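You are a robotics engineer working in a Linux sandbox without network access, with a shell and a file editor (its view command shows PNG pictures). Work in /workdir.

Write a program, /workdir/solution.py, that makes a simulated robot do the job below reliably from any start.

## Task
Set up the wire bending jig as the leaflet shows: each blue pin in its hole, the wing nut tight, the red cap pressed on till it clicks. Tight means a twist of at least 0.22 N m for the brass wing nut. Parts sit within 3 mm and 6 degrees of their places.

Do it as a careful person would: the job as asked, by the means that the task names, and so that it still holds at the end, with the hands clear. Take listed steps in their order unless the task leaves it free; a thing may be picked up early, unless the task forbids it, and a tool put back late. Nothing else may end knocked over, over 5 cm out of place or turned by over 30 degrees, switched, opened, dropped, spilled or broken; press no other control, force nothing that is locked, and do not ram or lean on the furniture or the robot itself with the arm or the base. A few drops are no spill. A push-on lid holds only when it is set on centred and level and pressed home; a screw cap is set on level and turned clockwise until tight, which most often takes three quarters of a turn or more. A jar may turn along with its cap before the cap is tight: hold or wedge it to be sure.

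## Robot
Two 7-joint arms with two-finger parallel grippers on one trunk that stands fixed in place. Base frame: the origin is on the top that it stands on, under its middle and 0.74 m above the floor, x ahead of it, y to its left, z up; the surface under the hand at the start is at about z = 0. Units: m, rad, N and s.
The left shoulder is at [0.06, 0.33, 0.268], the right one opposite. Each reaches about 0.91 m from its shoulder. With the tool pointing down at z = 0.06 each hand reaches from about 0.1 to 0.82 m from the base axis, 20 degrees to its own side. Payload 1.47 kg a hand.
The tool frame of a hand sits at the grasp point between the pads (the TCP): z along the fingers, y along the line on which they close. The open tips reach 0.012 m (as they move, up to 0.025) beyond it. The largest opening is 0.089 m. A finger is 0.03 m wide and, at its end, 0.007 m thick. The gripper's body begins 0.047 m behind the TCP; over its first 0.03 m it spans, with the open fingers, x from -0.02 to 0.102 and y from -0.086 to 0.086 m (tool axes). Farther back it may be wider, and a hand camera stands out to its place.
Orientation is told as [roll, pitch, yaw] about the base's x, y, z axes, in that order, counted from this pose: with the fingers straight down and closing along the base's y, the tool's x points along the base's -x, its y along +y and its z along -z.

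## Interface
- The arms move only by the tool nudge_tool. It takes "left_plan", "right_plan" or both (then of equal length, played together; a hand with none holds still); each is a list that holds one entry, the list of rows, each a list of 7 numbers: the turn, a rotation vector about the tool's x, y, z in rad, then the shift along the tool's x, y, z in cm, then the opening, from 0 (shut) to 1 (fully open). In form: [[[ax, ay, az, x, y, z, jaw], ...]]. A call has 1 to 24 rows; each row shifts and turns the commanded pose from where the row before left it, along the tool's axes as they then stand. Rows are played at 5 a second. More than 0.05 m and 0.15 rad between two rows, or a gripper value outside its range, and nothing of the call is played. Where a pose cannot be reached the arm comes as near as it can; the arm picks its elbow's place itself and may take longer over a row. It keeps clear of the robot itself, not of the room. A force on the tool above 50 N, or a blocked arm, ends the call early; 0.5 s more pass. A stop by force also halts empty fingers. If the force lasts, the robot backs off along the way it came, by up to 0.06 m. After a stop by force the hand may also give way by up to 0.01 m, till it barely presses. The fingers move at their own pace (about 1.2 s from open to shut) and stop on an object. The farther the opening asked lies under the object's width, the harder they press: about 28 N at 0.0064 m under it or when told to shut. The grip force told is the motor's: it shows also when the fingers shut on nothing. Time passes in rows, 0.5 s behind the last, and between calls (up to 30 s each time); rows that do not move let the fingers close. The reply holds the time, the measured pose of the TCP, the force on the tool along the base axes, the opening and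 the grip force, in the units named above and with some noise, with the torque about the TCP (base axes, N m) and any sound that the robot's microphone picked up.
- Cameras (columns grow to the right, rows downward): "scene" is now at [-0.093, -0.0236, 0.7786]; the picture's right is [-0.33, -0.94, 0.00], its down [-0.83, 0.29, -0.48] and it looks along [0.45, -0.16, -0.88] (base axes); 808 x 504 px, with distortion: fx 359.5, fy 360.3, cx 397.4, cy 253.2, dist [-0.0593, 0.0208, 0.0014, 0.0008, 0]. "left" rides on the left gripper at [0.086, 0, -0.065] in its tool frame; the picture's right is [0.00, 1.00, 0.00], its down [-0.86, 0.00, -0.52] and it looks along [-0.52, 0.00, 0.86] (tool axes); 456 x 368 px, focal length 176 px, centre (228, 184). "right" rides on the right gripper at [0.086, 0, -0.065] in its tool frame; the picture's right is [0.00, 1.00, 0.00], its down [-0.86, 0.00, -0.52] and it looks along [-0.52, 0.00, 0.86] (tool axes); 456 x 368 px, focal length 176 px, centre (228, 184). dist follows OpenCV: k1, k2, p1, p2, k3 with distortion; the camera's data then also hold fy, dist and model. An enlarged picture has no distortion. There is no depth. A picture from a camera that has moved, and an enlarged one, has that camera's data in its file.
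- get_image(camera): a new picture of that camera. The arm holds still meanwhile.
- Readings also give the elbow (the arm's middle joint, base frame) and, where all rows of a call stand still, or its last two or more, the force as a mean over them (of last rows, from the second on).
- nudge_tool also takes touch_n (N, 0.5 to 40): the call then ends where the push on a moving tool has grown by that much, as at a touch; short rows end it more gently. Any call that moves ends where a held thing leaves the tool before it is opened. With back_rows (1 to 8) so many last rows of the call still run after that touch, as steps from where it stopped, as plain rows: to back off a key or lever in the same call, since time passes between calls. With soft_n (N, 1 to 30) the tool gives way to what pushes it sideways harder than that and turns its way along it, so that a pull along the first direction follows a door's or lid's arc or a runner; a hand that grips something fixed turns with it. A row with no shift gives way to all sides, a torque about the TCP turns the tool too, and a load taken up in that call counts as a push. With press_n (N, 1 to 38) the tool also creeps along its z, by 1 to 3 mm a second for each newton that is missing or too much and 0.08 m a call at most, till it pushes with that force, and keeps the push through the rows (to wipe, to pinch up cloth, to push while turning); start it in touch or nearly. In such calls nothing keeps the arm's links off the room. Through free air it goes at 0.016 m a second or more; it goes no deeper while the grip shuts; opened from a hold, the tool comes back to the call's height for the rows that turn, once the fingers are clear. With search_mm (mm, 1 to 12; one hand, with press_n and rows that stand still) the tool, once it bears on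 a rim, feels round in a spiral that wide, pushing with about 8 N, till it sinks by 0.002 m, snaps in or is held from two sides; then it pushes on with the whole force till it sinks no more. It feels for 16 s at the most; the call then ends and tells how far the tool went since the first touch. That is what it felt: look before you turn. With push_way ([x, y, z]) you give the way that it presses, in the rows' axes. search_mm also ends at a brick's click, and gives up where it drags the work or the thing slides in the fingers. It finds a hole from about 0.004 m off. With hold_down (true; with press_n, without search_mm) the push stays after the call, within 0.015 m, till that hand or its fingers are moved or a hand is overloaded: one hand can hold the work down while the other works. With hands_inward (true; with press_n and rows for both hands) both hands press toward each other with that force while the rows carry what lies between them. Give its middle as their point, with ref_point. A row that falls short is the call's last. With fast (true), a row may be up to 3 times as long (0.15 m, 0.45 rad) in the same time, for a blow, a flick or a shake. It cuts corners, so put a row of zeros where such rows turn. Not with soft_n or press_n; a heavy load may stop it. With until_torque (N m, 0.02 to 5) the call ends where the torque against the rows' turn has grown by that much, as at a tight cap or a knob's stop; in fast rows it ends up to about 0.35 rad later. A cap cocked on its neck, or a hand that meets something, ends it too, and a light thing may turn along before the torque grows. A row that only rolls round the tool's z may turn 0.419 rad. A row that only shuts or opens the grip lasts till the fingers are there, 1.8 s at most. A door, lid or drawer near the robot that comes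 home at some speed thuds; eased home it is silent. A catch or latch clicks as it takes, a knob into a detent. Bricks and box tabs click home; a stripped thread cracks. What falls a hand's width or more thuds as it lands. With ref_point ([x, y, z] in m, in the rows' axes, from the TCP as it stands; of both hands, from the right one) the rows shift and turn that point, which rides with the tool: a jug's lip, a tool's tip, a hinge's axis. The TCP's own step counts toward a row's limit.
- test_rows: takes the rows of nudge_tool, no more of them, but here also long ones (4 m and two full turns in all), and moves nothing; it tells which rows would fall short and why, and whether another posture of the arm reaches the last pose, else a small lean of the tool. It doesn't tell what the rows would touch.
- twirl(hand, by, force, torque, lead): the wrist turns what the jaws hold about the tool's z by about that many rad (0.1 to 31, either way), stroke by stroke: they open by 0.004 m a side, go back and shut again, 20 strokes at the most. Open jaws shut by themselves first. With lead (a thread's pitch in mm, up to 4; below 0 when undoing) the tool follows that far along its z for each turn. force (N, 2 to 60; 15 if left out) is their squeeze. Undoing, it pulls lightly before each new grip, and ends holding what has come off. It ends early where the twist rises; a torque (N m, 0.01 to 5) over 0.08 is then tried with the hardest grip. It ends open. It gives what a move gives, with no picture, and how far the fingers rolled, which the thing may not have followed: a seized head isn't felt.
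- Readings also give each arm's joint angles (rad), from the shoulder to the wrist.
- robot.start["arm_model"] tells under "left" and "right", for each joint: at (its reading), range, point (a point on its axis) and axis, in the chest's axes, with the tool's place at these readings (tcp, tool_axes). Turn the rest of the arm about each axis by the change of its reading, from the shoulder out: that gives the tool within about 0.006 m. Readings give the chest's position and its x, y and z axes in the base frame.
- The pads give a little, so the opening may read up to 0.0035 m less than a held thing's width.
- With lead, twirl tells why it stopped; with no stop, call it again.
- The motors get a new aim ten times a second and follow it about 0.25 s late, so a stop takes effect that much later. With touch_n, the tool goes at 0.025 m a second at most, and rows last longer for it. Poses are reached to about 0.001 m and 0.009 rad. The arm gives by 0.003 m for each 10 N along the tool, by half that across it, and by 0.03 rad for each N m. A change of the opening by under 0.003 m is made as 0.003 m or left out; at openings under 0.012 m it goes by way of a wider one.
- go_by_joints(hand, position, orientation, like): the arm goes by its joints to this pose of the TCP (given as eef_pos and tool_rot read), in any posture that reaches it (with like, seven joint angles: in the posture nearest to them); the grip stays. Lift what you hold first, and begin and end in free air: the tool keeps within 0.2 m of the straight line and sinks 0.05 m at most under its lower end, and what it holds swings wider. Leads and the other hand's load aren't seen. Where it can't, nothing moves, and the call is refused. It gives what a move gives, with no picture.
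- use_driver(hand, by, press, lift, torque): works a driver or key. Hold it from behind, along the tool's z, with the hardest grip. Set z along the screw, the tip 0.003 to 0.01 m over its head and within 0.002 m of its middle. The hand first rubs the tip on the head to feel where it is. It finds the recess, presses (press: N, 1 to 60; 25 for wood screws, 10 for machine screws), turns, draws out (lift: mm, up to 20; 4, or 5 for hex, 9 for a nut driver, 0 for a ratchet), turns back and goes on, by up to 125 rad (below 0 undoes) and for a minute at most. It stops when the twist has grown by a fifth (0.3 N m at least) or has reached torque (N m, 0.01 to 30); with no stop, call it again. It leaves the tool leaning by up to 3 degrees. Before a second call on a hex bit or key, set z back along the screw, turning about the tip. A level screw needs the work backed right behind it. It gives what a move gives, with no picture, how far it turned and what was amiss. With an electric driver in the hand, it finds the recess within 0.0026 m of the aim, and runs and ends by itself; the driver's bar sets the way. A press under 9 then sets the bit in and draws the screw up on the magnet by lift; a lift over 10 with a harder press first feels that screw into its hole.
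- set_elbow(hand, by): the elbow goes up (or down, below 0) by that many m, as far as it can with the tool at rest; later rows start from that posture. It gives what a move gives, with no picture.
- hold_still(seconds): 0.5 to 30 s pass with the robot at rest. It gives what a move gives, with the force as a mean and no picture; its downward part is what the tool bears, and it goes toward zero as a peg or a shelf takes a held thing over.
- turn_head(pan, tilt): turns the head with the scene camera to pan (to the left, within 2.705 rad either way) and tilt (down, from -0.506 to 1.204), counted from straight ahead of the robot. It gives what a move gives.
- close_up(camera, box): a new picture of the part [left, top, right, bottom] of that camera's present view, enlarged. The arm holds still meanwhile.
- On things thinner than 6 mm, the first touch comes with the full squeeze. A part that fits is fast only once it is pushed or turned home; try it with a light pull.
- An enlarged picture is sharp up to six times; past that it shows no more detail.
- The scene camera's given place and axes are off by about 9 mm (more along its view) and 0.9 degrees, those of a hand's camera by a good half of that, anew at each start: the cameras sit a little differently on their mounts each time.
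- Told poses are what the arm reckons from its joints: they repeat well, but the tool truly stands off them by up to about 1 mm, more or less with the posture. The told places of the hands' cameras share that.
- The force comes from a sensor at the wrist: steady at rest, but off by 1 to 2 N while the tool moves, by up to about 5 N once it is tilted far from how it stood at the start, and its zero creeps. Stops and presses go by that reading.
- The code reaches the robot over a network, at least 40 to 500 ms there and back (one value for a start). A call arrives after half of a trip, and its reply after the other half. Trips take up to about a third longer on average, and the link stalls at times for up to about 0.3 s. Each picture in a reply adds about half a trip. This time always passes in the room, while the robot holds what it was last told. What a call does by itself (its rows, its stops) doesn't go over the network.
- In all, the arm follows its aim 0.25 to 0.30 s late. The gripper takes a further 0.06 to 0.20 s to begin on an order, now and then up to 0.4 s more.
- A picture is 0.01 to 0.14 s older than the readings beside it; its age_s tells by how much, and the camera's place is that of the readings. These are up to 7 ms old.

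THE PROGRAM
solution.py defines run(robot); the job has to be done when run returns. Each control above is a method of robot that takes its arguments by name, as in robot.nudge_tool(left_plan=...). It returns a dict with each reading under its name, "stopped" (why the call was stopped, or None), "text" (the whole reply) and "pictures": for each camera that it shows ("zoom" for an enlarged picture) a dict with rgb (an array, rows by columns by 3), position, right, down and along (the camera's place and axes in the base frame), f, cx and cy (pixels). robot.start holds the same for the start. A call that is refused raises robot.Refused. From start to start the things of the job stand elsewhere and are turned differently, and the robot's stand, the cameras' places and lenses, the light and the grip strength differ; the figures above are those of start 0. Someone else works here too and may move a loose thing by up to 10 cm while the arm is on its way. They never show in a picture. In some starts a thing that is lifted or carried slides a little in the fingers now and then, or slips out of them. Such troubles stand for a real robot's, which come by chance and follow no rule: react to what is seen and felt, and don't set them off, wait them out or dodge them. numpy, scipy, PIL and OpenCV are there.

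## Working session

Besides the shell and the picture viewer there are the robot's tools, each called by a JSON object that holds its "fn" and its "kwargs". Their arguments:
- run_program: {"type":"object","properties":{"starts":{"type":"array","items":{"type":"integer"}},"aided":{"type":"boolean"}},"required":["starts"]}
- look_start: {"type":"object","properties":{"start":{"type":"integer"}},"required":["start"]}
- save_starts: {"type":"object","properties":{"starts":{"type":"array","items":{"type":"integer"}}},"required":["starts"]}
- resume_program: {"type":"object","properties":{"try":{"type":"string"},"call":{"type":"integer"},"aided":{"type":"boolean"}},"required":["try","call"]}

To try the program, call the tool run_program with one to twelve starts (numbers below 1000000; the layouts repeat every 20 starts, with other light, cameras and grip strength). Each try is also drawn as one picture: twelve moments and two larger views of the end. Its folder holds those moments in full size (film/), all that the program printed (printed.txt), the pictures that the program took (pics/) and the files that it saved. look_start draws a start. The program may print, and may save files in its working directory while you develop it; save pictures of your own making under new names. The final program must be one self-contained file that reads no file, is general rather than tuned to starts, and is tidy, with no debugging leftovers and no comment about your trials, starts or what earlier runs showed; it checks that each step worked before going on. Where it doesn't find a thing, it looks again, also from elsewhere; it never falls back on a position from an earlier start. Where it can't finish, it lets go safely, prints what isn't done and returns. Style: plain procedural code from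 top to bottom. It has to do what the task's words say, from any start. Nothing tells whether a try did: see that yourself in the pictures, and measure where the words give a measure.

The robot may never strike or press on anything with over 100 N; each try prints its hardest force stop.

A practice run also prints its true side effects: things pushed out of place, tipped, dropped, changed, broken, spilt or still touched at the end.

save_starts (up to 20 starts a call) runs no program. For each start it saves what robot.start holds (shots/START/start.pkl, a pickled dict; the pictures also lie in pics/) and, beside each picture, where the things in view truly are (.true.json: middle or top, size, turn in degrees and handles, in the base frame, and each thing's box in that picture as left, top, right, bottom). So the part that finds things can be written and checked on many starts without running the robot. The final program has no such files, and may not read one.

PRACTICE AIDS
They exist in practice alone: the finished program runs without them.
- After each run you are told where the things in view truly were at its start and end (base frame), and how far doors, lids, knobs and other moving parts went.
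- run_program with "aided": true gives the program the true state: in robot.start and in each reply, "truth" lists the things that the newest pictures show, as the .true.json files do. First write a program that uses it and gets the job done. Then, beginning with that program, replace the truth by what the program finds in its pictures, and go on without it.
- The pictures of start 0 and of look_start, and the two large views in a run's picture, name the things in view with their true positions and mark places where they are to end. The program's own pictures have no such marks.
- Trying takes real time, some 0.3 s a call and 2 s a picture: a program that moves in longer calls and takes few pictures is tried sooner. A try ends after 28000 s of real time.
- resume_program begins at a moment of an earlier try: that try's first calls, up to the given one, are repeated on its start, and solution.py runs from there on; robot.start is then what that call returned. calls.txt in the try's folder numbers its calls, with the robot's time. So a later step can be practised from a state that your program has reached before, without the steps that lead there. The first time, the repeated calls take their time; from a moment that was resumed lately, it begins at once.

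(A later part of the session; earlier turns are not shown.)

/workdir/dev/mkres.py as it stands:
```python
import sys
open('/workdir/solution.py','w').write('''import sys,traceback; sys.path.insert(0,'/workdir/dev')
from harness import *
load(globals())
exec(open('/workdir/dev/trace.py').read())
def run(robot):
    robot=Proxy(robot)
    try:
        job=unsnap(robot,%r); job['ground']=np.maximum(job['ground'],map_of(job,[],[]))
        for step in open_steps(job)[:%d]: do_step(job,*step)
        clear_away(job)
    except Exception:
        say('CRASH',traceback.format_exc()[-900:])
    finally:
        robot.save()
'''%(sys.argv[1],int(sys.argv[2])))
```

```bash
cd /workdir; cat src/s09_plan.py
```

```text
# ---------------------------------------------------------------- choosing how to move a part

STEEPEST = np.radians(66)


def holds_of(grip, symmetry):
    """The ways to apply a grip: tool poses in the part's frame, their costs, and the tool's attitudes with each one's number."""
    if "holds" not in grip:
        middle = grip["patch"].mean(0)
        side = unit(np.cross(grip["axis"], UP if abs(grip["axis"][2]) < 0.5 else np.eye(3)[1]))
        level = np.array([side, grip["axis"], np.cross(side, grip["axis"])]).T
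        spun = symmetry in ("round", "ends") and grip["axis"][2] == 0
        pitches = [0.0] if symmetry in ("round", "ends") and not spun else np.radians(np.arange(0, 360, 7.5))
        attitudes = np.concatenate([level @ about("z", flip) @ about("y", np.array(pitches)) for flip in (0, np.pi)[:2 - spun]])
        offsets = grid(np.arange(-24, 25, 4), [0], np.arange(-12, 15, 1.5)) * MM - fingertip(grip["width"]) * UP
        numbers = np.repeat(np.arange(len(attitudes)), len(offsets))
        tools = pose(middle, attitudes[numbers]) @ pose(np.tile(offsets, (len(attitudes), 1)))
        local = (grip["patch"] - tools[:, None, :3, 3]) @ tools[:, :3, :3]
        inset = np.minimum(15 * MM - np.abs(local[..., 0]), fingertip(grip["width"]) - local[..., 2])
        share = ramp(inset, 0, MM) / np.maximum(ramp(inset, 0, MM).sum(1, keepdims=True), 1e-9)
        centre = share @ (grip["patch"] - middle)
        extent = np.sqrt(np.maximum(share @ length(grip["patch"] - middle) ** 2 - length(centre) ** 2, 0))
        costs = (grip["cost"] + 2 * ramp(extent, 4.5 * MM, MM) + 1.5 * ramp(inset.max(1), 7 * MM, 2 * MM)
                 + 30 * length(centre) + 40 * np.abs(np.tile(offsets[:, 0], len(attitudes))))
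        keep = (extent > MM) & (inset.max(1) > 2.5 * MM) & ((inset.min(1) > 0) | (not grip["whole"]))
        grip["holds"] = dict(tools=tools[keep], costs=costs[keep], attitudes=pose(middle, attitudes), numbers=numbers[keep])
    return grip["holds"]


def equals(model, frame, flips=False):
    """The poses in which a part looks the same as at frame, those end over end only if asked."""
    count = {"round": 24, "ends": 24, "half": 2}.get(model["symmetry"], 1)
    frames = frame @ pose(axes=about("z", np.arange(count) * 2 * np.pi / count))
    return np.concatenate([frames, frames @ pose(axes=about("x", np.pi))]) if flips and model["symmetry"] == "ends" else frames


def nearest_equal(model, frame, near):
    """Of the poses in which a part looks as at frame, the one that is turned least from near."""
    if model["symmetry"] in ("round", "ends"):
        axis = frame[:3, 2] * (-1 if model["symmetry"] == "ends" and frame[:3, 2] @ near[:3, 2] < 0 else 1)
        return pose(frame[:3, 3], turn(unit(np.cross(near[:3, 2], axis)) * angle_between(near[:3, 2], axis)) @ near[:3, :3])
    return min(equals(model, frame), key=lambda other: length(turn_of(other[:3, :3] @ near[:3, :3].T)))


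def squared_up(model, frame):
    """A part that all but stands on an end is taken to do so; any other round part is spun so that its y axis is level."""
    axes = frame[:3, :3]
    if model["symmetry"] == "ends" and axes[2, 2] < 0:
        axes = axes @ about("x", np.pi)
    if abs(axes[2, 2]) > np.cos(0.04):
        axes = turn(np.cross(axes[:, 2], UP * np.sign(axes[2, 2]))) @ axes
    elif model["symmetry"] in ("round", "ends"):
        level = unit(np.cross(UP, axes[:, 2]))
        axes = np.array([np.cross(level, axes[:, 2]), level, axes[:, 2]]).T
    return pose(frame[:3, 3], axes)


def tilt_costs(grip, tools):
    """Leaning costs; the fingers come straight down, so the line they close on has to be nearly level."""
    lean, roll = angle_between(tools[..., :3, 2], -UP), np.abs(tools[..., 2, 1])
    level = roll < (grip["opening"] - grip["width"] - 4 * MM) / (32 * MM)
    return np.where((lean < STEEPEST) & level, 0.3 * lean + 0.8 * lean ** 2 + 3 * roll, np.inf)


def drop_costs(frames):
    return 400 * (frames[:, 2, 3] - frames[:, 2, 3].min())


def clearance_costs(room, tools, points, needs):
    placed = apply(tools, points)
    spare = (placed[..., 2:] - height_at(room["near"], placed) - needs[:, None]).min(1)
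    return np.where(spare[:, 0] > 0, 0.6 * ramp(spare[:, 0], 2 * MM, 0) + (spare[:, 1:] < 0) @ [1.0, 0.4], np.inf)


def rough_costs(job, hand, grip, holds, ends, room, limit):
    """For either end of a move, each hold and each pose of the part there: a cost that is mostly under the exact one."""
    points, needs = gripper_points(*grip["openings"])
    few = np.union1d(ConvexHull(points).vertices[::3], np.flatnonzero(points[:, 2] > points[:, 2].max() - 0.1 * MM)[::4])
    attitudes = [frames @ holds["attitudes"][:, None] @ pose(-0.022 * UP) for frames in ends]
    costs = [tilt_costs(grip, tools) + drop_costs(frames) for tools, frames in zip(attitudes, ends)]
    for end in (0, 1):
        fine = costs[end] + costs[1 - end].min(1, keepdims=True) + holds["costs"].min() < limit
        costs[end][~fine] = np.inf
        if fine.any():
            costs[end][fine] += reach_costs(job, hand, attitudes[end][fine], room, grip["openings"])[0]
    costs = [cost[holds["numbers"]] for cost in costs]
    for end in (0, 1):
        fine = costs[end] + (costs[1 - end].min(1) + holds["costs"])[:, None] < limit
        costs[end][~fine] = np.inf
        for rows, columns in zip(*(np.array_split(index, fine.sum() // 10000 + 1) for index in np.nonzero(fine))):
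            costs[end][rows, columns] += clearance_costs(room, ends[end][columns] @ holds["tools"][rows], points[few], needs[few])
    return costs


def best_hold(job, hand, grip, holds, ends, room, limit):
    """The cheapest hold, if under limit, that suits one of the part's poses at either end of a move.
    Rough costs are replaced by exact ones for as long as they promise better."""
    costs = rough_costs(job, hand, grip, holds, ends, room, limit)
    exact, best = [np.zeros(cost.shape, bool) for cost in costs], None
    for _ in range(50):
        totals = holds["costs"] + costs[0].min(1) + costs[1].min(1)
        rows = np.argsort(totals)[:50]
        rows = rows[totals[rows] < limit]
        if not len(rows):
            break
        choices = [cost[rows].argmin(1) for cost in costs]
        for frames, cost, known, columns in zip(ends, costs, exact, choices):
            fresh = rows[~known[rows, columns]], columns[~known[rows, columns]]
            if len(fresh[0]):
                tools = frames[fresh[1]] @ holds["tools"][fresh[0]]
                cost[fresh] = (tilt_costs(grip, tools) + drop_costs(frames)[fresh[1]] + reach_costs(job, hand, tools, room, grip["openings"])[0]
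                               + clearance_costs(room, tools, *gripper_points(*grip["openings"])))
                known[fresh] = True
        sums = holds["costs"][rows] + costs[0][rows, choices[0]] + costs[1][rows, choices[1]]
        k = sums.argmin()
        if sums[k] < limit:
            best = dict(cost=sums[k], hand=hand, grip=grip, tool=holds["tools"][rows[k]],
                        source=ends[0][choices[0][k]], target=ends[1][choices[1][k]])
            limit = sums[k] - 0.2
    return best


def best_move(job, part, targets, room, limit, for_screwing=False):
    """The cheapest way, if under limit, to take a part to one of targets; for screwing it must be held along its axis."""
    model, best = PARTS[part["kind"]], None
    ends = equals(model, part["frame"]), targets
    for hand in sorted(HANDS, key=lambda hand: length(job[hand]["points"][0] - part["frame"][:3, 3])):
        for grip in model["grips"][:1 if for_screwing else None]:
            holds = holds_of(grip, model["symmetry"])
            if for_screwing:
                centred = (holds["tools"][:, 2, 2] < -0.9999) & (length(holds["tools"][:, :2, 3]) < 0.1 * MM)
                holds = dict(holds, costs=np.where(centred, holds["costs"], np.inf))
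            best = best_hold(job, hand, grip, holds, ends, room, best["cost"] - 0.2 if best else limit) or best
    return best


def free_spots(job, part):
    """A clear spot of the board on either side of the plate."""
    clear = np.abs(heights_of(job, part) - BOARD_TOP) < MM
    spots = []
    for side in (1, -1):
        places = apply(job["plate"], grid(np.arange(-130, 21, 10), side * np.arange(150, 380, 10), [-22]) * MM)
        space = height_at(cv2.distanceTransform(clear.astype(np.uint8), cv2.DIST_L2, 5), places) * MM
        spots.append(places[np.argmax(np.minimum(space, 0.06) - 0.1 * length(places - apply(job["plate"], [0, side * 0.19, 0])))])
    return spots


def reachable_from_top(job, frames, room):
    """For poses of a part on its side, whether a hand can lean over toward its top to take it and stand it up."""
    yaws = np.arctan2(frames[:, 1, 2], frames[:, 0, 2])
    leanings = [pose(frames[:, :3, 3], axes) @ pose(-0.022 * UP) for axes in (facing(yaws, 1.05), facing(yaws + np.pi, -0.52))]
    points, needs = gripper_points(0.03)
    behind = points[:, 2] < -0.02
    return np.min([reach_costs(job, hand, tools, room)[0] + clearance_costs(room, tools, points[behind], needs[behind])
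                   for hand in HANDS for tools in leanings], axis=0) < 3


def lying_at(model, spots, attitude, yaws):
    corners = model["corners"] @ attitude.T
    lying = pose(-np.r_[(corners.min(0) + corners.max(0))[:2] / 2, corners[:, 2].min()], attitude)
    return np.array([pose(spot, about("z", yaw)) @ lying for spot in spots for yaw in yaws])


def resting_poses(job, part, rest, room):
    """The poses in that attitude at which a part can be let go, on a free spot of the board or a trifle over it.
    A squat round part will also right itself if it is stood on its rim a little tipped."""
    model, spots, yaws = PARTS[part["kind"]], free_spots(job, part), np.radians(np.arange(0, 360, 30))
    if rest is CRADLED:
        return equals(model, job["plate"] @ CRADLED)
    spun = model["symmetry"] in ("round", "ends") and rest is UPRIGHT
    frames = lying_at(model, spots, rest, [0.0] if spun else yaws)
    if spun and part["kind"] != "pin":
        frames = np.concatenate([frames, lying_at(model, spots, about("y", 0.5), yaws)])
    elif abs(rest[2, 2]) < 0.1:
        handy = reachable_from_top(job, frames, room)
        frames = frames[handy] if handy.any() else frames
    frames = np.concatenate([equals(model, frame, True) for frame in frames])
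    frames = frames[headroom(room["bare"], frames, model["skin"]) > -MM]
    return frames if spun or model["symmetry"] == "ends" else np.concatenate([frames, shifted(frames, 4 * MM * UP)])


def pinches(model, frame):
    """Tool poses all round a part as it lies in which the pads, closing on a level line, touch it opposite each other
    and not with their very rims; also the part's width at each, and each one's cost."""
    points = apply(frame, np.vstack([skin(solid, 2 * MM) for solid in model["solids"]]))
    offsets, found = grid(np.arange(-24, 25, 2), [0], np.arange(-12, 15, 1.5)) * MM - fingertip(0.02) * UP, []
    for yaw, pitch in np.radians(grid(np.arange(0, 180, 10), np.arange(-60, 61, 15))):
        attitude = pose(points.mean(0), facing(yaw, pitch))
        x, y, z = apply(inverse(attitude), points).T
        inset = np.minimum(15 * MM - np.abs(x - offsets[:, :1]), fingertip(0.02) - z + offsets[:, 2:])
        ends, centres, spreads, flaws = [], [], [], 0
        for side in (y, -y):
            end = np.where(inset > 1.2 * MM, side, -1).max(1)
            touching = (inset > 1.2 * MM) & (side > end[:, None] - 0.6 * MM)
            means = touching @ np.c_[x, z, x * x + z * z] / np.maximum(touching.sum(1, keepdims=True), 1)
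            ends.append(end)
            centres.append(means[:, :2])
            spreads.append(np.sqrt(np.maximum(means[:, 2] - length(means[:, :2]) ** 2, 0)))
            flaws = flaws + np.where(np.where(inset > -1.2 * MM, side, -1).max(1) > end + MM, np.inf, 0)
            flaws = flaws + 0.6 * ramp(spreads[-1], 3 * MM, 0) + ramp((touching * inset).max(1), 6 * MM, MM)
        widths = ends[0] + ends[1]
        skews = (length(centres[0] - centres[1]) - spreads[0] - spreads[1]).clip(0) / widths.clip(MM)
        costs = flaws + 8 * skews + 40 * length(centres[0] + centres[1]) + 0.8 * pitch ** 2
        keep = np.isfinite(costs) & (skews < 0.35) & (widths > 6 * MM) & (widths < 70 * MM)
        tools = attitude @ pose((offsets + np.outer(ends[0] - ends[1], [0, 0.5, 0]))[keep])
        found += [(tools @ pose(axes=about("z", flip)), widths[keep], costs[keep]) for flip in (0, np.pi)]
    return (np.concatenate(column) for column in zip(*found))


def makeshift_move(job, part, room):
    """The best way to take a part that lies too awkwardly for its own grips, only to set it down elsewhere; or None."""
    tools, widths, costs = pinches(PARTS[part["kind"]], part["frame"])
    sizes, best = np.ceil(widths / (4 * MM)) * 4, None
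    for size in np.unique(sizes):
        pinch, index = grip((0, 1, 0), size, 0), np.flatnonzero(sizes == size)
        points, needs = gripper_points(pinch["width"] - 4 * MM, pinch["opening"])
        tips = points[:, 2] > points[:, 2].max() - MM
        index = index[np.isfinite(clearance_costs(room, tools[index], points[tips], needs[tips]))]
        index = index[foot_room(job, tools[index], pinch["openings"]) > 0.008]
        index = index[np.argsort(costs[index])[:1500]]
        cramped = clearance_costs(room, tools[index], points, needs)
        for hand in HANDS if len(index) else ():
            totals = costs[index] + cramped + reach_costs(job, hand, tools[index], room, pinch["openings"])[0]
            if totals.min() < (best["cost"] if best else np.inf):
                best = dict(cost=totals.min(), hand=hand, grip=pinch, source=part["frame"],
                            tool=inverse(part["frame"]) @ tools[index[totals.argmin()]])
    return best


def plan_move(job, part, seat=None):
    """The best next move of a part: to its seat on the plate if one is given, or else to where it is easier to take."""
    model, room = PARTS[part["kind"]], room_of(job, part)
    rests = [resting_poses(job, part, rest, room) for rest in model["rests"]]
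    for limit in (1.2, 2.5, 4, 6, 9, 14, 25):
        if limit == 25 and part["rest"] == np.inf:
            move = makeshift_move(job, part, room)
            if move:
                return dict(move, rest=len(rests), cost=move["cost"] + 7)
        move = seat is not None and best_move(job, part, equals(model, seat, True), room, limit, part["kind"] == "nut")
        if move:
            return dict(move, rest=None)
        for rank, frames in enumerate(rests):
            spare = limit - 2.5 - 4 * rank
            move = rank < part["rest"] and spare > 0 and len(frames) and best_move(job, part, frames, room, spare)
            if move:
                return dict(move, rest=rank)
    return None


def pushers(model, frame, way):
    """Tool poses in which the shut fingertips stand just behind a part that is to go that way, and how far off its middle each would touch it."""
    middle, side = middle_of(model, frame), np.cross(UP, way)
    behind = middle + way * (((apply(frame, model["corners"]) - middle) @ way).min() - 21 * MM)
    tips = behind + grid(np.arange(-16, 17, 1), np.arange(-8, 17, 1)) * MM @ np.array([side, UP])
    tools, misses = [], []
    for spin, lean in grid(np.arange(4), np.radians(np.arange(-54, 55, 9))):
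        axes = turn(lean * way) @ facing(np.arctan2(way[1], way[0]) + spin * np.pi / 2)
        beside, beyond = np.abs((behind - tips) @ np.cross(way, axes[:, 2])), (behind - tips) @ axes[:, 2]
        tools.append(pose(tips - fingertip(0.0) * axes[:, 2], axes))
        misses.append(np.hypot((beside - (12 if spin % 2 else 4) * MM).clip(0), (beyond + 3 * MM).clip(0)) + 0.1 * beside)
    return np.concatenate(tools), np.concatenate(misses)


def plan_push(job, part):
    """The best way to push a part away from an arm's foot, where the fingers can't get round it; or None."""
    model, frame, room, best = PARTS[part["kind"]], part["frame"], room_of(job, part), None
    heights, points = heights_of(job), gripper_points(0.0)[0]
    tips, floor = points[points[:, 2] > fingertip(0.0) - 0.025], min(headroom(room["bare"], frame, model["skin"]), 0) - 3 * MM
    for way in about("z", np.arange(8) * np.pi / 4) @ job["plate"][:3, 0]:
        steps = np.arange(0, 0.13, 0.01)[:, None] * way
        free = np.minimum.accumulate(headroom(room["bare"], shifted(frame, steps), model["skin"]) > floor)
        rooms = length(from_foot(job, frame[:3, 3] + steps[free])).clip(max=0.15)
        if rooms.max() < rooms[0] + 0.015:
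            continue
        steps = steps[:rooms.argmax() + 2]
        tools, misses = pushers(model, frame, way)
        for step in steps:
            fine = (misses < 13 * MM) & (foot_room(job, shifted(tools, step), [0.0]) > 0.008)
            fine[fine] = headroom(room["bare"], shifted(tools[fine], step), tips) > MM
            tools, misses = tools[fine], misses[fine]
        tools, misses = tools[np.argsort(misses)[:500]], np.sort(misses)[:500]
        spare = np.min([headroom(heights, tools, points)] + [headroom(room["bare"], shifted(tools, step), points) for step in steps], axis=0)
        costs = np.where(spare > MM, 700 * misses + ramp(spare, 4 * MM, MM) + 60 * (0.15 - rooms.max()), np.inf)
        for hand in HANDS if len(tools) else ():
            totals = costs + sum(reach_costs(job, hand, shifted(tools, step), room, [0.0])[0] for step in steps[[0, -1]]) / 2
            if totals.min() < (best["cost"] if best else np.inf):
                best = dict(cost=totals.min(), hand=hand, tool=tools[totals.argmin()], step=steps[-1])
    return best
```

```bash
cd /workdir; cat src/s10_handle.py src/s12_run.py
```

```text
# ---------------------------------------------------------------- picking up and setting down

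def holding(job, hand):
    """Whether the part is still between the fingers; if not, it is given up for lost."""
    arm = job[hand]
    if arm["held"] is not None and opening_of(job, hand) < 3 * MM:
        arm["held"]["rest"], arm["held"], job["stale"] = np.inf, None, True
    return arm["held"] is not None


def let_go(job, hand):
    """Open the fingers a little and lift them clear."""
    arm = job[hand]
    if holding(job, hand):
        arm["held"]["frame"], arm["held"] = tool_of(job, hand) @ arm["hold"], None
    set_jaw(job, hand, arm["release"])
    rise(job, hand, 0.05, 0.01)


def middle_of(model, frame):
    return apply(frame, (model["corners"].min(0) + model["corners"].max(0)) / 2)


def pick(job, part, move):
    """Take a part as planned after a last look at it; tells whether the hand has it."""
    hand, model, source = move["hand"], PARTS[part["kind"]], move["source"]
    arm, way = job[hand], ways_up(job, (source @ move["tool"])[None], move["grip"]["openings"])[0][0]
    hover = shifted(source @ move["tool"], 0.055 * way)
    set_jaw(job, hand, WIDEST if foot_room(job, hover[None], [WIDEST])[0] > 0.012 else move["grip"]["opening"])
    if not travel(job, hand, hover, solve(arm, hover[None])[0][0], room_of(job)):
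        return False
    view = hand_view(job, hand, middle_of(model, source), min(model["radius"] + 0.025, 0.12), heights_of(job, part))
    seen = settle(model, source, [view], [0.05, 0.05, 0.05, 2 * MM, 2 * MM, 0.7 * MM])[0]
    if likeness(model, seen, [view], 0.35) < 0.5 or apart(seen, source) > 4 * MM or turn_apart(model, seen, source) > 0.2:
        return False
    goal = shifted(source @ move["tool"], seen[:3, 3] - source[:3, 3])
    arm["release"] = move["grip"]["opening"]
    set_jaw(job, hand, arm["release"])
    if slide(job, hand, shifted(goal, 0.045 * way)):
        slide(job, hand, goal, 0.005, touch_n=6)
    if apart(tool_of(job, hand), goal) < 2.5 * MM:
        set_jaw(job, hand, 0.0)
        arm["held"], arm["hold"], part["frame"] = part, inverse(move["tool"]), None
        lifted = holding(job, hand) and rise(job, hand, 0.055, 0.01, touch_n=15)
        if lifted and check_hold(job, hand):
            return True
        if holding(job, hand):
            slide(job, hand, goal, 0.005, touch_n=5)
        part["frame"] = source
    job["refused"].append((hand, goal))
    let_go(job, hand)
    return False


def push_clear(job, part):
    """Push a part that lies by an arm's foot into the open with the shut fingertips; tells whether it was moved."""
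    push = plan_push(job, part) if length(from_foot(job, part["frame"][:3, 3])) < 0.135 else None
    if push is None:
        return False
    hand, start = push["hand"], push["tool"]
    hover = shifted(start, 0.05 * ways_up(job, start[None], [0.0])[0][0])
    set_jaw(job, hand, 0.0)
    if not travel(job, hand, hover, solve(job[hand], hover[None])[0][0], room_of(job)):
        return False
    slide(job, hand, start, 0.005, touch_n=6)
    if apart(tool_of(job, hand), start) < 4 * MM:
        slide(job, hand, shifted(start, push["step"]), 0.005, touch_n=6)
    way = unit(push["step"])
    gone = max((tool_of(job, hand) - start)[:3, 3] @ way - 5 * MM, 0.0)
    part["frame"] = shifted(part["frame"], gone * way)
    slide(job, hand, shifted(job[hand]["aim"], -3 * MM * way), touch_n=6)
    rise(job, hand, 0.06, 0.01)
    if gone == 0:
        job["refused"].append((hand, start))
    return gone > 0


def check_hold(job, hand):
    """Measure how the part lies in the fingers, where it may have slid; tells whether it shows there."""
    arm = job[hand]
    if not holding(job, hand):
        return False
    model, tool = PARTS[arm["held"]["kind"]], tool_of(job, hand)
    view = hand_view(job, hand, middle_of(model, tool @ arm["hold"]), min(model["radius"] + 0.016, 0.1))
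    tool = view["told"] @ inverse(LENS)
    own = dict(view, camera=LENS @ arm["mount"], blockers=finger_blockers(np.eye(4), opening_of(job, hand)))
    seen, share = settle(model, arm["hold"], [own], [0.02, 0.1, 0.02, 2 * MM, 0.5 * MM, 1.5 * MM])
    if share < 0.7:
        guesses = inverse(tool) @ np.array(search(model, [view], apply(tool, arm["hold"][:3, 3]), 0.014))
        fits = [settle(model, refine(model, guess, [own], (4, 3, 2, 1.4, 1)), [own], [0.3] * 3 + [8 * MM] * 3) for guess in guesses]
        seen, share = max(fits + [(seen, share)], key=lambda fit: fit[1] - 0.3 * turn_apart(model, fit[0], arm["hold"]) - 12 * apart(fit[0], arm["hold"]))
    if share > 0.55:
        arm["hold"] = nearest_equal(model, seen, arm["hold"])
    return holding(job, hand) and share > 0.55


def plate_shift(job, hand, target):
    """The small motion that takes the plate from its mapped pose to where the hand sees it in its present posture."""
    sight_plate(job, [hand_view(job, hand, (target + apply(job["plate"], hole(2, 2))) / 2, 0.12, heights_of(job))])
    return job["sighted"] @ inverse(job["plate"])


def handiest(job, hand, targets, room):
    """The one of a part's target poses that the hand can best bring it to as it now holds it, or None."""
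    arm = job[hand]
    tools = targets @ inverse(arm["hold"])
    lean = angle_between(tools[:, :3, 2], -UP)
    fine = np.flatnonzero(lean < STEEPEST + 0.15)
    if not len(fine):
        return None
    openings = round(opening_of(job, hand), 3), arm["release"]
    costs = (reach_costs(job, hand, tools[fine], room, openings)[0] + lean[fine] ** 2 + drop_costs(targets)[fine]
             + clearance_costs(room, shifted(tools[fine], 2 * MM * UP), *gripper_points(*openings)) + 0.5 * apart(tools[fine], arm["aim"]))
    return targets[fine[costs.argmin()]] if np.isfinite(costs.min()) else None


def line_up(job, hand, targets, height):
    """Bring the held part to that height over one of targets; returns the tool's pose with the part there, or None."""
    arm, room = job[hand], room_of(job)
    for _ in range(4):
        target = handiest(job, hand, targets, room) if holding(job, hand) else None
        if target is None:
            return None
        hover = shifted(target @ inverse(arm["hold"]), (height + 0.015) * UP)
        if not travel(job, hand, hover, solve(arm, hover[None])[0][0], room) or not check_hold(job, hand):
            continue
        model, now = PARTS[arm["held"]["kind"]], hover @ arm["hold"]
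        if turn_apart(model, now, target) < 0.06 and apart(now, shifted(target, (height + 0.015) * UP)) < 3 * MM:
            wanted = nearest_equal(model, target, now)
            if on_plate(job, target):
                wanted = plate_shift(job, hand, target[:3, 3]) @ wanted
            goal = wanted @ inverse(arm["hold"])
            if slide(job, hand, shifted(goal, height * UP)):
                return goal
    return None


def set_down(job, hand, rests):
    """Put the held part down in the first of these attitudes that can be had; tells whether it could."""
    part = job[hand]["held"]
    for rest in rests:
        goal = line_up(job, hand, resting_poses(job, part, rest, room_of(job)), 0.03) if holding(job, hand) else None
        if goal is not None:
            slide(job, hand, shifted(goal, -5 * MM * UP), 0.003, touch_n=4)
            let_go(job, hand)
            part["rest"] = next((rank for rank, other in enumerate(PARTS[part["kind"]]["rests"]) if other is rest), np.inf)
            return True
    return False


def put_aside(job, hand):
    """Free the hand: set down what it holds, if need be just as it lies in the fingers or on whatever is under it."""
    arm = job[hand]
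    if holding(job, hand) and not set_down(job, hand, [*PARTS[arm["held"]["kind"]]["rests"], (arm["aim"] @ arm["hold"])[:3, :3]]):
        if holding(job, hand):
            room = room_of(job)
            spot = min(free_spots(job, arm["held"]), key=lambda spot: length(spot - arm["points"][0]))
            over = pose(spot + 0.09 * UP, facing(np.arctan2(*(spot - arm["points"][0])[1::-1])))
            travel(job, hand, over, solve(arm, over[None])[0][0], room)
            slide(job, hand, pose(arm["aim"][:3, 3] * [1, 1, 0], arm["aim"][:3, :3]), 0.005, touch_n=4)
        let_go(job, hand)


# ---------------------------------------------------------------- the job

def spares_of(job, kind):
    return [part for part in loose_parts(job) if part["kind"] == kind]


def look_for(job, kind, thoroughly):
    """Find a part of that kind from the head, and failing that with the hands."""
    survey(job, SURE - 0.15 if thoroughly else DOUBTFUL)
    if not spares_of(job, kind):
        sweep(job, kind)
    if not spares_of(job, kind):
        job["mirages"].clear()


def shift_part(job, part, move):
    """Take a part and set it down as planned."""
    if pick(job, part, move):
        set_down(job, move["hand"], PARTS[part["kind"]]["rests"][move["rest"]:])
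        put_aside(job, move["hand"])
    else:
        part["fails"] += 1


def move_away(job, part):
    """Take a part that is in the way to a free spot, if it can be had."""
    part["fails"], part["rest"] = part["fails"] + 1, np.inf
    move = plan_move(job, part) if inspect(job, part) else None
    if move is not None:
        shift_part(job, part, move)


def in_the_way(job, part):
    """The loose parts that lie on the plate at none of their seats, and the neighbours of a part that could not be taken."""
    def astray(other):
        seats = [job["plate"] @ place for _, kind, place in STEPS if kind == other["kind"]]
        return on_plate(job, other["frame"]) and apart(np.array(seats), other["frame"]).min() > 0.01

    def crowding(other):
        return part["fails"] > 1 and not on_plate(job, other["frame"]) and apart(other["frame"], part["frame"]) < 0.06

    return [other for other in loose_parts(job) if other is not part and other["fails"] < 2 and (astray(other) or crowding(other))]


def attempt(job, part, place):
    """Bring a part one move nearer to its place on the plate; tells whether it is there and needs nothing more."""
    if not inspect(job, part):
        return False
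    follow_plate(job)
    seat = job["plate"] @ place
    done = finish(job, part, seat)
    if done is not None:
        return done
    move = plan_move(job, part, seat)
    if (move is None or move["cost"] > 14 or part["fails"] > 1) and push_clear(job, part):
        part["fails"], part["rest"] = 0, np.inf
    elif move is None:
        part["fails"], part["rest"] = part["fails"] + 2, np.inf
    elif move["rest"] is not None:
        shift_part(job, part, move)
    elif pick(job, part, move):
        return fit(job, move["hand"], seat)
    else:
        part["fails"] += 1
    return False


def do_step(job, name, kind, place):
    """Fit one part of that kind at its place on the plate; tells whether it is there."""
    searches, job["refused"] = 0, []
    for _ in range(20):
        if job["stale"] or not spares_of(job, kind):
            look_for(job, kind, searches % 3 > 0)
            searches += 1
        if not spares_of(job, kind):
            continue
        part = min(spares_of(job, kind), key=lambda part: (apart(part["frame"], job["plate"] @ place) > 0.01, part["fails"],
                                                           not on_plate(job, part["frame"]), part["rest"], -abs(part["frame"][2, 2])))
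        try:
            if in_the_way(job, part):
                move_away(job, in_the_way(job, part)[0])
            elif attempt(job, part, place):
                part["done"], part["frame"] = name, part["frame"] if kind == "nut" else job["plate"] @ place
                return True
        except job["robot"].Refused:
            clear_away(job)
            job["stale"] = True
    return False


def open_steps(job):
    return [step for step in STEPS if all(part["done"] != step[0] for part in job["parts"])]


def review(job):
    """Look the jig over from the head and reopen the step of any part that no longer shows at its seat."""
    for hand in HANDS:
        park(job, hand)
    view = scene_view(job, job["plate"][:3, 3], 0.16)
    for part in job["parts"]:
        model, views = PARTS[part["kind"]], [dict(view, heights=heights_of(job, part))]
        found, missed = agreement(model, settle(model, part["frame"], views, [0.03] * 3 + [MM] * 3)[0], views)
        if missed > 2 * found + 20:
            part["done"] = None


def clear_away(job):
    """Free the hands and take them out of the way."""
    for hand in sorted(HANDS, key=lambda hand: job[hand]["parked"]):
        try:
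            put_aside(job, hand)
            park(job, hand)
        except (RuntimeError, job["robot"].Refused) as trouble:
            print(f"The {hand} hand could not be cleared away: {trouble}")


def run(robot):
    job = new_job(robot)
    try:
        get_bearings(job)
        for _ in range(2):
            if open_steps(job) and all(do_step(job, *step) for step in open_steps(job)):
                review(job)
    except (RuntimeError, robot.Refused) as trouble:
        print(f"Stopped: {trouble}")
    clear_away(job)
    left = [name for name, _, _ in open_steps(job)]
    print("Not done: " + "; ".join(left) if left else "The jig is set up as the leaflet shows.")
```

```bash
cd /workdir; python dev/mkres.py 030_start81/job158 1; cat solution.py; ls runs/030_start81 | head -30
```

```text
import sys,traceback; sys.path.insert(0,'/workdir/dev')
from harness import *
load(globals())
exec(open('/workdir/dev/trace.py').read())
def run(robot):
    robot=Proxy(robot)
    try:
        job=unsnap(robot,'030_start81/job158'); job['ground']=np.maximum(job['ground'],map_of(job,[],[]))
        for step in open_steps(job)[:1]: do_step(job,*step)
        clear_away(job)
    except Exception:
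        say('CRASH',traceback.format_exc()[-900:])
    finally:
        robot.save()
calls.txt
d073_locate_block.jpg
d076_pick_block.jpg
d083_check_hold_block.jpg
d086_check_hold_block.jpg
d095_shows_at_block.jpg
d101_locate_bar.jpg
d1020_locate_black_former.jpg
d1028_pick_black_former.jpg
d1035_check_hold_black_former.jpg
d1038_check_hold_black_former.jpg
d1047_shows_at_black_former.jpg
d1053_locate_cap.jpg
d1053_locate_collar.jpg
d1056_pick_collar.jpg
d1063_check_hold_collar.jpg
d1066_check_hold_collar.jpg
d1075_shows_at_collar.jpg
d1081_locate_lever.jpg
d1084_pick_lever.jpg
d1091_check_hold_lever.jpg
d1094_check_hold_lever.jpg
d1101_shows_at_lever.jpg
d1107_locate_cap.jpg
d110_pick_bar.jpg
d1110_pick_cap.jpg
d1117_check_hold_cap.jpg
d1120_check_hold_cap.jpg
d1136_locate_cap.jpg
d1150_locate_cap.jpg
```

{"fn": "resume_program", "kwargs": {"try": "030_start81", "call": 158, "aided": true}}

```text
start 81: the program ran to its end; ended at 729 s after 221 calls; force stops 0; side effects: none; picture: runs/032_start81/film.png
truly, at the start (base frame, m): blue forming pin middle [0.44, 0.195, 0.034], turned 92.0 degrees; blue forming pin middle [0.438, 0.233, 0.034], turned 100.0 degrees; blue forming pin middle [0.317, 0.358, 0.034], turned -84.0 degrees; blue forming pin middle [0.463, 0.148, 0.034], turned 75.0 degrees; blue forming pin middle [0.455, -0.136, 0.034], turned -142.0 degrees; large black former middle [0.21, 0.057, 0.022], turned -88.0 degrees; large black former middle [0.211, 0.133, 0.022], turned -127.0 degrees; small brass former middle [0.168, -0.062, 0.022], turned -4.0 degrees; yellow stop block middle [0.27, 0.307, 0.029], turned 175.0 degrees; green clamp bar middle [0.176, -0.285, 0.024], turned -122.0 degrees; white pivot collar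 middle [0.284, -0.445, 0.019], turned -97.0 degrees; bending lever middle [0.4, -0.345, 0.028], turned 0.0 degrees; brass wing nut middle [0.151, -0.361, 0.01], turned -177.0 degrees; red pivot cap middle [0.29, -0.387, 0.022], turned -38.0 degrees; bending jig leaflet middle [0.594, 0.039, 0.133], turned -92.0 degrees; drilled jig plate middle [0.335, -0.07, 0.041], turned -90.0 degrees
truly, at the end (base frame, m): blue forming pin middle [0.44, 0.195, 0.034], turned 92.0 degrees; blue forming pin middle [0.438, 0.233, 0.034], turned 100.0 degrees; blue forming pin middle [0.317, 0.358, 0.034], turned -84.0 degrees; blue forming pin middle [0.463, 0.148, 0.034], turned 75.0 degrees; blue forming pin middle [0.455, -0.136, 0.034], turned -142.0 degrees; large black former middle [0.21, 0.057, 0.022], turned -88.0 degrees; large black former middle [0.211, 0.133, 0.022], turned -127.0 degrees; small brass former middle [0.168, -0.062, 0.022], turned -4.0 degrees; yellow stop block middle [0.35, 0.02, 0.039], turned 90.0 degrees; green clamp bar middle [0.275, -0.024, 0.037], turned -90.0 degrees; white pivot collar middle [0.284, -0.445, 0.019], turned -97.0 degrees; bending lever middle [0.4, -0.345, 0.028], turned 0.0 degrees; brass wing nut middle [0.275, -0.01, 0.059], turned 50.0 degrees; red pivot cap middle [0.29, -0.387, 0.022], turned -38.0 degrees
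```

```bash
cd /workdir; cut -c1-220 runs/032_start81/out.txt | head -90
```

```text
#0 snap
== wing nut t=255
#6  likeness locate nut 0.90 
#6 inspect nut at [ 0.151 -0.365  0.01 ] tilt 90 truth [ 0.2 -0.2  0.1] t90 y-177.0 10s
#6 plan_move right w20 cost 19.7 lean 60,60 rest 2 
#6  plan_push right cost 10.3 step [ 0.  -0.1  0. ] 
  stop #9 nudge_tool in row 11 (right hand): the force on the tool changed by as much as was asked
  stop #10 nudge_tool in row 7 (right hand): the force on the tool changed by as much as was asked
#12 push_clear True to [ 0.151 -0.386  0.01 ] truth [-3.3  4.6 -0.9] t81 y172.0 28s
#19  likeness locate nut 0.86 
#19 inspect nut at [ 0.148 -0.386  0.009] tilt 81 truth [-0.4 -0.2 -1.2] t81 y172.0 13s
#19 plan_move right w16 cost 18.4 lean 60,60 rest 2 
#19  plan_push right cost 10.7 step [ 0.   -0.08  0.  ] 
  stop #22 nudge_tool in row 10 (right hand): the force on the tool changed by as much as was asked
  stop #23 nudge_tool in row 11 (right hand): the force on the tool changed by as much as was asked
  stop #24 nudge_tool in row 1 (right hand): the force on the tool changed by as much as was asked
#25 push_clear True to [ 0.148 -0.422  0.009] truth [ 3.1 12.5 -0.1] t80 y154.0 38s
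#32  likeness locate nut 0.91 
#32 inspect nut at [ 0.15  -0.413  0.009] tilt 80 truth [-2.  -1.4 -1.4] t80 y154.0 11s
#32 plan_move right w16 cost 12.9 lean 30,30 rest 2 
#35  settle pick nut 0.90 d[ 0.5  0.4 -0.3] a0.1 
#42   settle check_hold nut 0.86 d[-0.  -0.6  0.7] a1.5 
#42  check_hold True hold [14.2 -1.3 24.7] tilt 79.7 truth [-2.2 -1.9 -0.6] t80 y156.0 
#42 pick True open 12.4 grip 28 hold [14.2 -1.3 24.7] 22s
#42 set_down False 
#42   handiest none 
#42  line_up failed 
#42   handiest none 
#42  line_up failed 
#45    settle check_hold nut 0.88 d[0.4 0.2 0. ] a1.9 
#45   check_hold True hold [14.6 -1.1 24.7] tilt 81.8 truth [ 0.5 -0.9 -0.9] t83 y-173.0 
  stop #47 nudge_tool in row 12 (right hand): the force on the tool changed by as much as was asked
#49 set_down True 19s
#56  likeness locate nut 0.88 
#56 inspect nut at [ 0.315 -0.268  0.022] tilt 90 truth [ 1.1 -0.4 -0.4] t90 y-169.0 9s
#56 plan_move left w21 cost 3.0 lean 3,15 rest 1 
#64  settle pick nut 0.88 d[-0.3 -0.  -0.2] a1.2 
#71   settle check_hold nut 0.90 d[-0.   0.1  0.1] a0.3 
#71  check_hold True hold [-0.  -4.3 20.6] tilt 90.5 truth [ 1.1 -0.1  0.1] t90 y-169.0 
#71 pick True open 20.3 grip 28 hold [-0.  -4.3 20.6] 32s
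#74    settle check_hold nut 0.91 d[ 0.2  0.1 -0.1] a0.5 
#74   check_hold True hold [ 0.2 -4.2 20.5] tilt 89.5 truth [0.  0.7 0. ] t89 y-90.0 
#76   plate_shift [-0.2 -0.1  0.3] -0.17 
  stop #78 nudge_tool in row 12 (left hand): the force on the tool changed by as much as was asked
#80 set_down True 24s
#87  likeness locate nut 0.85 
#87 inspect nut at [ 0.278 -0.15   0.055] tilt 90 truth [ 0.2 -0.2 -0. ] t90 y-90.0 10s
#87 plan_move left w40 cost 5.1 lean 30,60 rest 0 
#90  settle pick nut 0.93 d[ 0.1  0.1 -0.2] a0.3 
#97   settle check_hold nut 0.94 d[-0.1 -0.1  0.8] a0.4 
#97  check_hold True hold [-11.5  -0.1  24.5] tilt 90.2 truth [-0.4  0.5 -0. ] t90 y-91.0 
#97 pick True open 40.0 grip 27 hold [-11.5  -0.1  24.5] 22s
#103    settle check_hold nut 0.88 d[-0.5 -0.   0.5] a0.1 
#103   check_hold True hold [-12.1  -0.1  25. ] tilt 0.2 truth [0.1 1.2 1. ] t0 y0.0 
  stop #105 nudge_tool in row 12 (left hand): the force on the tool changed by as much as was asked
#107 set_down True 21s
#114  likeness locate nut 0.87 
#114 inspect nut at [0.314 0.121 0.02 ] tilt 0 truth [0.6 0.1 0.6] t0 y0.0 10s
#114 plan_move left w17 cost 2.8 lean 0,0 rest None 
#117  settle pick nut 0.92 d[0.4 0.2 0. ] a0.3 
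#124   settle check_hold nut 0.88 d[ 0.2 -0.1  0.6] a0.2 
#124  check_hold True hold [ 0.2 -0.1 24.1] tilt 0.4 truth [0.  0.3 0. ] t0 y0.0 
#124 pick True open 16.7 grip 28 hold [ 0.2 -0.1 24.1] 20s
#127     settle check_hold nut 0.88 d[-0. -0.  0.] a0.2 
#127    check_hold True hold [ 0.1 -0.1 24.1] tilt 0.2 truth [ 0.2 -0.2  0.4] t0 y68.0 
#129    plate_shift [-0.1 -0.  -0.3] -0.03 
  stop #131 nudge_tool in row 13 (left hand): the force on the tool changed by as much as was asked
#131  insert over 7.9 17s
#135 fit False 47s
#142  likeness locate nut 0.89 
#142 inspect nut at [ 0.275 -0.01   0.062] tilt 0 truth [ 0.4 -0.1 -0. ] t0 y177.0 10s
#145   plate_shift [-0.2  0.1  0.2] -0.10 
   stroke z 41.1 F [0.0, -0.3, 0.5] T [0.04, -0.06, 0.01] open 16.7 j7 -2.79 [] [ 0.2 -0.2  6.7] t0 y142.0
   stroke z 40.7 F [2.6, -1.9, 0.3] T [0.05, -0.03, 0.02] open 16.7 j7 -2.20 [] [ 0.2 -0.2  6.7] t0 y-4.0
   stroke z 40.7 F [3.5, -1.4, 0.2] T [0.01, -0.09, 0.02] open 16.7 j7 -2.17 [] [ 0.2 -0.2  5.7] t0 y177.0
   stroke z 40.4 F [2.4, -0.9, 0.3] T [-0.01, -0.06, 0.03] open 16.7 j7 -2.20 [] [ 0.2 -0.2  4.7] t0 y-5.0
   stroke z 41.0 F [-0.2, -0.3, 0.5] T [0.02, -0.06, 0.02] open 16.7 j7 -2.18 [] [ 0.2 -0.2  4.7] t0 y175.0
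   stroke z 40.6 F [3.0, -1.8, 0.1] T [0.01, -0.09, 0.01] open 16.7 j7 -2.18 [] [ 0.2 -0.2  3.7] t0 y-4.0
   stroke z 40.4 F [0.1, -0.9, 0.1] T [0.0, -0.04, 0.0] open 16.7 j7 -2.18 [] [ 0.2 -0.2  2.7] t0 y175.0
   stroke z 40.2 F [2.7, -0.9, 0.4] T [0.03, -0.07, 0.02] open 16.7 j7 -2.19 [] [ 0.2 -0.2  2.7] t0 y-5.0
   stroke z 40.3 F [-0.2, -0.9, 0.2] T [0.03, -0.06, 0.03] open 16.7 j7 -2.19 [] [ 0.2 -0.2  1.7] t0 y175.0
   stroke z 40.5 F [0.1, -0.8, 0.2] T [0.01, -0.04, -0.01] open 16.7 j7 -2.18 [] [ 0.2 -0.2  0.7] t0 y-5.0
   stroke z 40.0 F [0.0, -0.2, 0.4] T [-0.01, -0.09, -0.02] open 16.7 j7 -2.18 [] [ 0.2 -0.2  0.7] t0 y175.0
  stop #205 nudge_tool in row 20 (left hand): the torque grew by the amount asked
   stroke z 40.9 F [-0.8, -0.7, 0.4] T [0.0, -0.06, -0.23] open 16.0 j7 -1.50 [] [ 0.2 -0.2 -0.3] t0 y50.0
  stop #209 nudge_tool in row 6 (left hand): the torque grew by the amount asked
   stroke z 40.9 F [-0.7, -0.7, 0.4] T [0.0, -0.07, 0.02] open 15.7 j7 -1.60 [] [ 0.2 -0.2 -0.3] t0 y50.0
#212  screw_down True 349s
#219   likeness locate nut 0.86 
#219  inspect nut at [ 0.275 -0.01   0.055] tilt 0 truth [ 0.3 -0.1  0. ] t0 y50.0 9s
```

View /workdir/runs/032_start81/film.png

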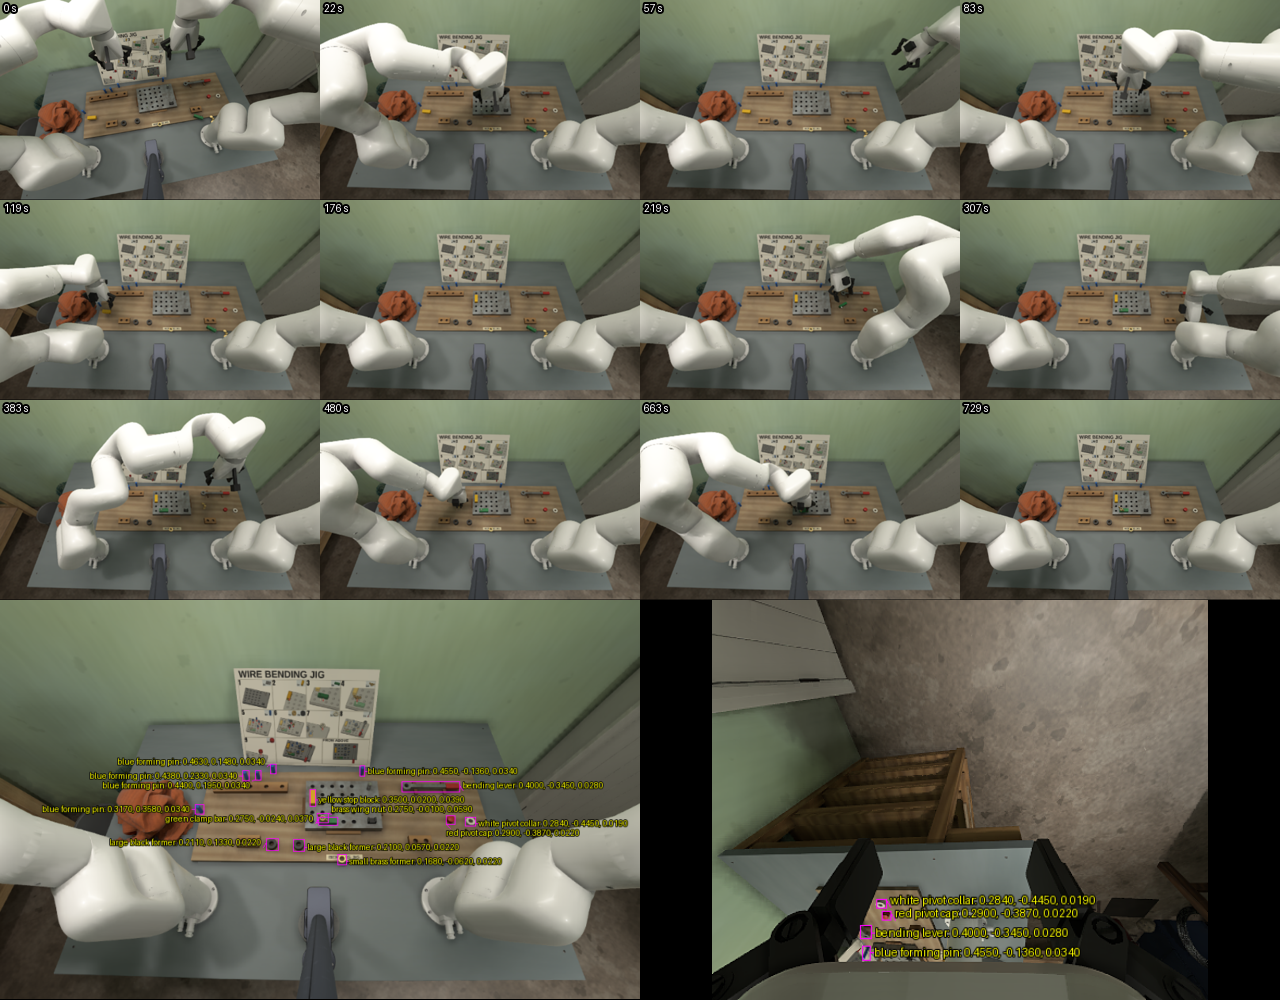

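```bash
cd /workdir; python dev/mkres.py 030_start74/job532 1
```

```text
(no output)
```

{"fn": "resume_program", "kwargs": {"try": "030_start74", "call": 532, "aided": true}}

```text
start 74: the program ran to its end; ended at 1691 s after 398 calls; force stops 0; side effects: none; picture: runs/033_start74/film.png
truly, at the start (base frame, m): blue forming pin middle [0.343, 0.276, 0.034], turned 84.0 degrees; blue forming pin middle [0.369, 0.377, 0.034], turned -80.0 degrees; blue forming pin middle [0.29, 0.535, 0.014], turned -46.0 degrees; blue forming pin middle [0.455, 0.241, 0.034], turned -84.0 degrees; blue forming pin middle [0.399, -0.054, 0.034], turned 88.0 degrees; large black former middle [0.152, 0.378, 0.015], turned -75.0 degrees; large black former middle [0.224, 0.213, 0.022], turned -170.0 degrees; small brass former middle [0.208, 0.081, 0.022], turned 180.0 degrees; yellow stop block middle [0.274, 0.344, 0.029], turned 79.0 degrees; green clamp bar middle [0.12, -0.129, 0.008], turned 16.0 degrees; white pivot collar middle [0.329, -0.215, 0.019], turned 104.0 degrees; bending lever middle [0.4, -0.195, 0.028], turned 0.0 degrees; brass wing nut middle [0.157, -0.22, 0.01], turned 67.0 degrees; red pivot cap middle [0.242, -0.083, 0.022], turned -88.0 degrees; bending jig leaflet middle [0.584, 0.08, 0.133], turned -89.0 degrees; drilled jig plate middle [0.335, 0.08, 0.041], turned -90.0 degrees
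truly, at the end (base frame, m): blue forming pin middle [0.395, 0.11, 0.04], turned -21.0 degrees; blue forming pin middle [0.335, 0.05, 0.04], turned -71.0 degrees; blue forming pin middle [0.305, 0.08, 0.04], turned 55.0 degrees; blue forming pin middle [0.365, 0.08, 0.04], turned 158.0 degrees; blue forming pin middle [0.365, 0.14, 0.04], turned 86.0 degrees; large black former middle [0.305, 0.08, 0.044], turned 9.0 degrees; large black former middle [0.365, 0.08, 0.044], turned 0.0 degrees; small brass former middle [0.335, 0.049, 0.044], turned -104.0 degrees; yellow stop block middle [0.35, 0.17, 0.039], turned 90.0 degrees; green clamp bar middle [0.275, 0.126, 0.037], turned -91.0 degrees; white pivot collar middle [0.329, -0.215, 0.019], turned 104.0 degrees; bending lever middle [0.4, -0.196, 0.028], turned 0.0 degrees; brass wing nut middle [0.275, 0.14, 0.059], turned -4.0 degrees; red pivot cap middle [0.242, -0.083, 0.022], turned -88.0 degrees; orange work t-shirt middle [0.298, 0.662, 0.037], its own corners (two of the hem, then the upper outer ends) [[0.307, 0.776, 0.007], [0.315, 0.64, 0.001], [0.195, 0.756, 0.005], [0.37, 0.737, 0.001]], the middle of its top edge [0.287, 0.531, 0.007], 13% lying open
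```

```bash
cd /workdir; cut -c1-200 runs/033_start74/out.txt | grep -v "settle\|stroke\|likeness" | head -120
```

```text
#0 snap
== near black former t=982
#6 inspect black former at [0.152 0.378 0.015] tilt 35 truth [ 0.4 -0.1  0.2] t34 y-75.0 8s
#6 plan_move left w32 cost 15.7 lean 60,60 rest 2 
#6  plan_push left cost 6.8 step [-0.    0.09  0.  ] 
  stop #9 nudge_tool in row 10 (left hand): the force on the tool changed by as much as was asked
  stop #10 nudge_tool in row 5 (left hand): the force on the tool changed by as much as was asked
#12 push_clear True to [0.152 0.389 0.015] truth [-2.6  0.7 -0.8] t30 y-72.0 25s
#19 inspect black former at [0.149 0.39  0.014] tilt 30 truth [ 0.4  0.1 -0.1] t30 y-72.0 11s
#19 plan_move left w32 cost 14.9 lean 60,60 rest 2 
#19  plan_push left cost 6.9 step [-0.085  0.085  0.   ] 
#25 push_clear True to [0.067 0.471 0.014] truth [ 81.2 -79.4  -6.1] t0 y-73.0 19s
#32 inspect ('black former', np.False_) 9s
#39 survey [] 11s
#46 inspect ('black former', np.False_) 82s
#53 survey ['black former'] 11s
#63 inspect ('black former', np.False_) 10s
#70 survey ['black former'] 11s
#80 inspect ('black former', np.False_) 133s
#87 survey [] 78s
#94 inspect ('black former', np.False_) 11s
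#103 survey ['black former'] 12s
#117 inspect ('black former', np.False_) 6s
#126 survey ['black former'] 11s
#144 inspect ('black former', np.False_) 42s
#151 survey ['black former'] 13s
#169 inspect ('black former', np.False_) 8s
#177 survey ['black former'] 13s
#195 inspect ('black former', np.False_) 30s
#202 survey ['black former'] 11s
#212 inspect ('black former', np.False_) 135s
#219 survey ['black former'] 83s
#240 inspect ('black former', np.False_) 8s
#248 survey ['black former'] 14s
#272 inspect ('black former', np.False_) 9s
#282 survey ['black former'] 16s
#306 inspect ('black former', np.False_) 8s
#314 survey ['black former'] 13s
#341 inspect black former at [0.147 0.392 0.008] tilt 0 truth [ 0.9 -0.4 -0. ] t0 y-73.0 10s
#341 plan_move left w30 cost 13.8 lean 30,30 rest None 
  stop #347 nudge_tool in row 12 (left hand): the force on the tool changed by as much as was asked
#348 pick False open 40.0 grip 0 hold  17s
#355 inspect black former at [0.147 0.392 0.008] tilt 0 truth [ 1.  -0.4 -0. ] t0 y-73.0 9s
#355 plan_move left w32 cost 16.7 lean 60,60 rest 2 8s
#355  plan_push left cost 11.2 step [-0.    0.07  0.  ] 
  stop #358 nudge_tool in row 11 (left hand): the force on the tool changed by as much as was asked
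  stop #359 nudge_tool in row 11 (left hand): the force on the tool changed by as much as was asked
  stop #360 nudge_tool in row 1 (left hand): the force on the tool changed by as much as was asked
#361 push_clear True to [0.147 0.434 0.008] truth [-3.9 -2.2 -0. ] t0 y-68.0 29s
#368 inspect black former at [0.142 0.432 0.008] tilt 0 truth [ 0.6 -0.1 -0. ] t0 y-68.0 7s
#368 plan_move left w30 cost 6.9 lean 45,45 rest None 
#378  check_hold True hold [-12.6  -0.   22.2] tilt 0.2 truth [0.5 0.3 0.4] t0 y-69.0 
#378 pick True open 29.6 grip 29 hold [-12.6  -0.   22.2] 15s
REFUSED go_by_joints it found no way there; nothing moved
REFUSED go_by_joints it found no way there; nothing moved
#387    check_hold True hold [-12.5  -0.1  22.2] tilt 0.3 truth [-0.2 -0.8 -0.1] t0 y9.0 
#389    plate_shift [-0.1  0.2 -0.3] -0.12 
  stop #391 nudge_tool in row 15 (left hand): the force on the tool changed by as much as was asked
#391  insert over 0.2 26s
#396 fit True 32s
#396 STEP near black former True 1262s
```

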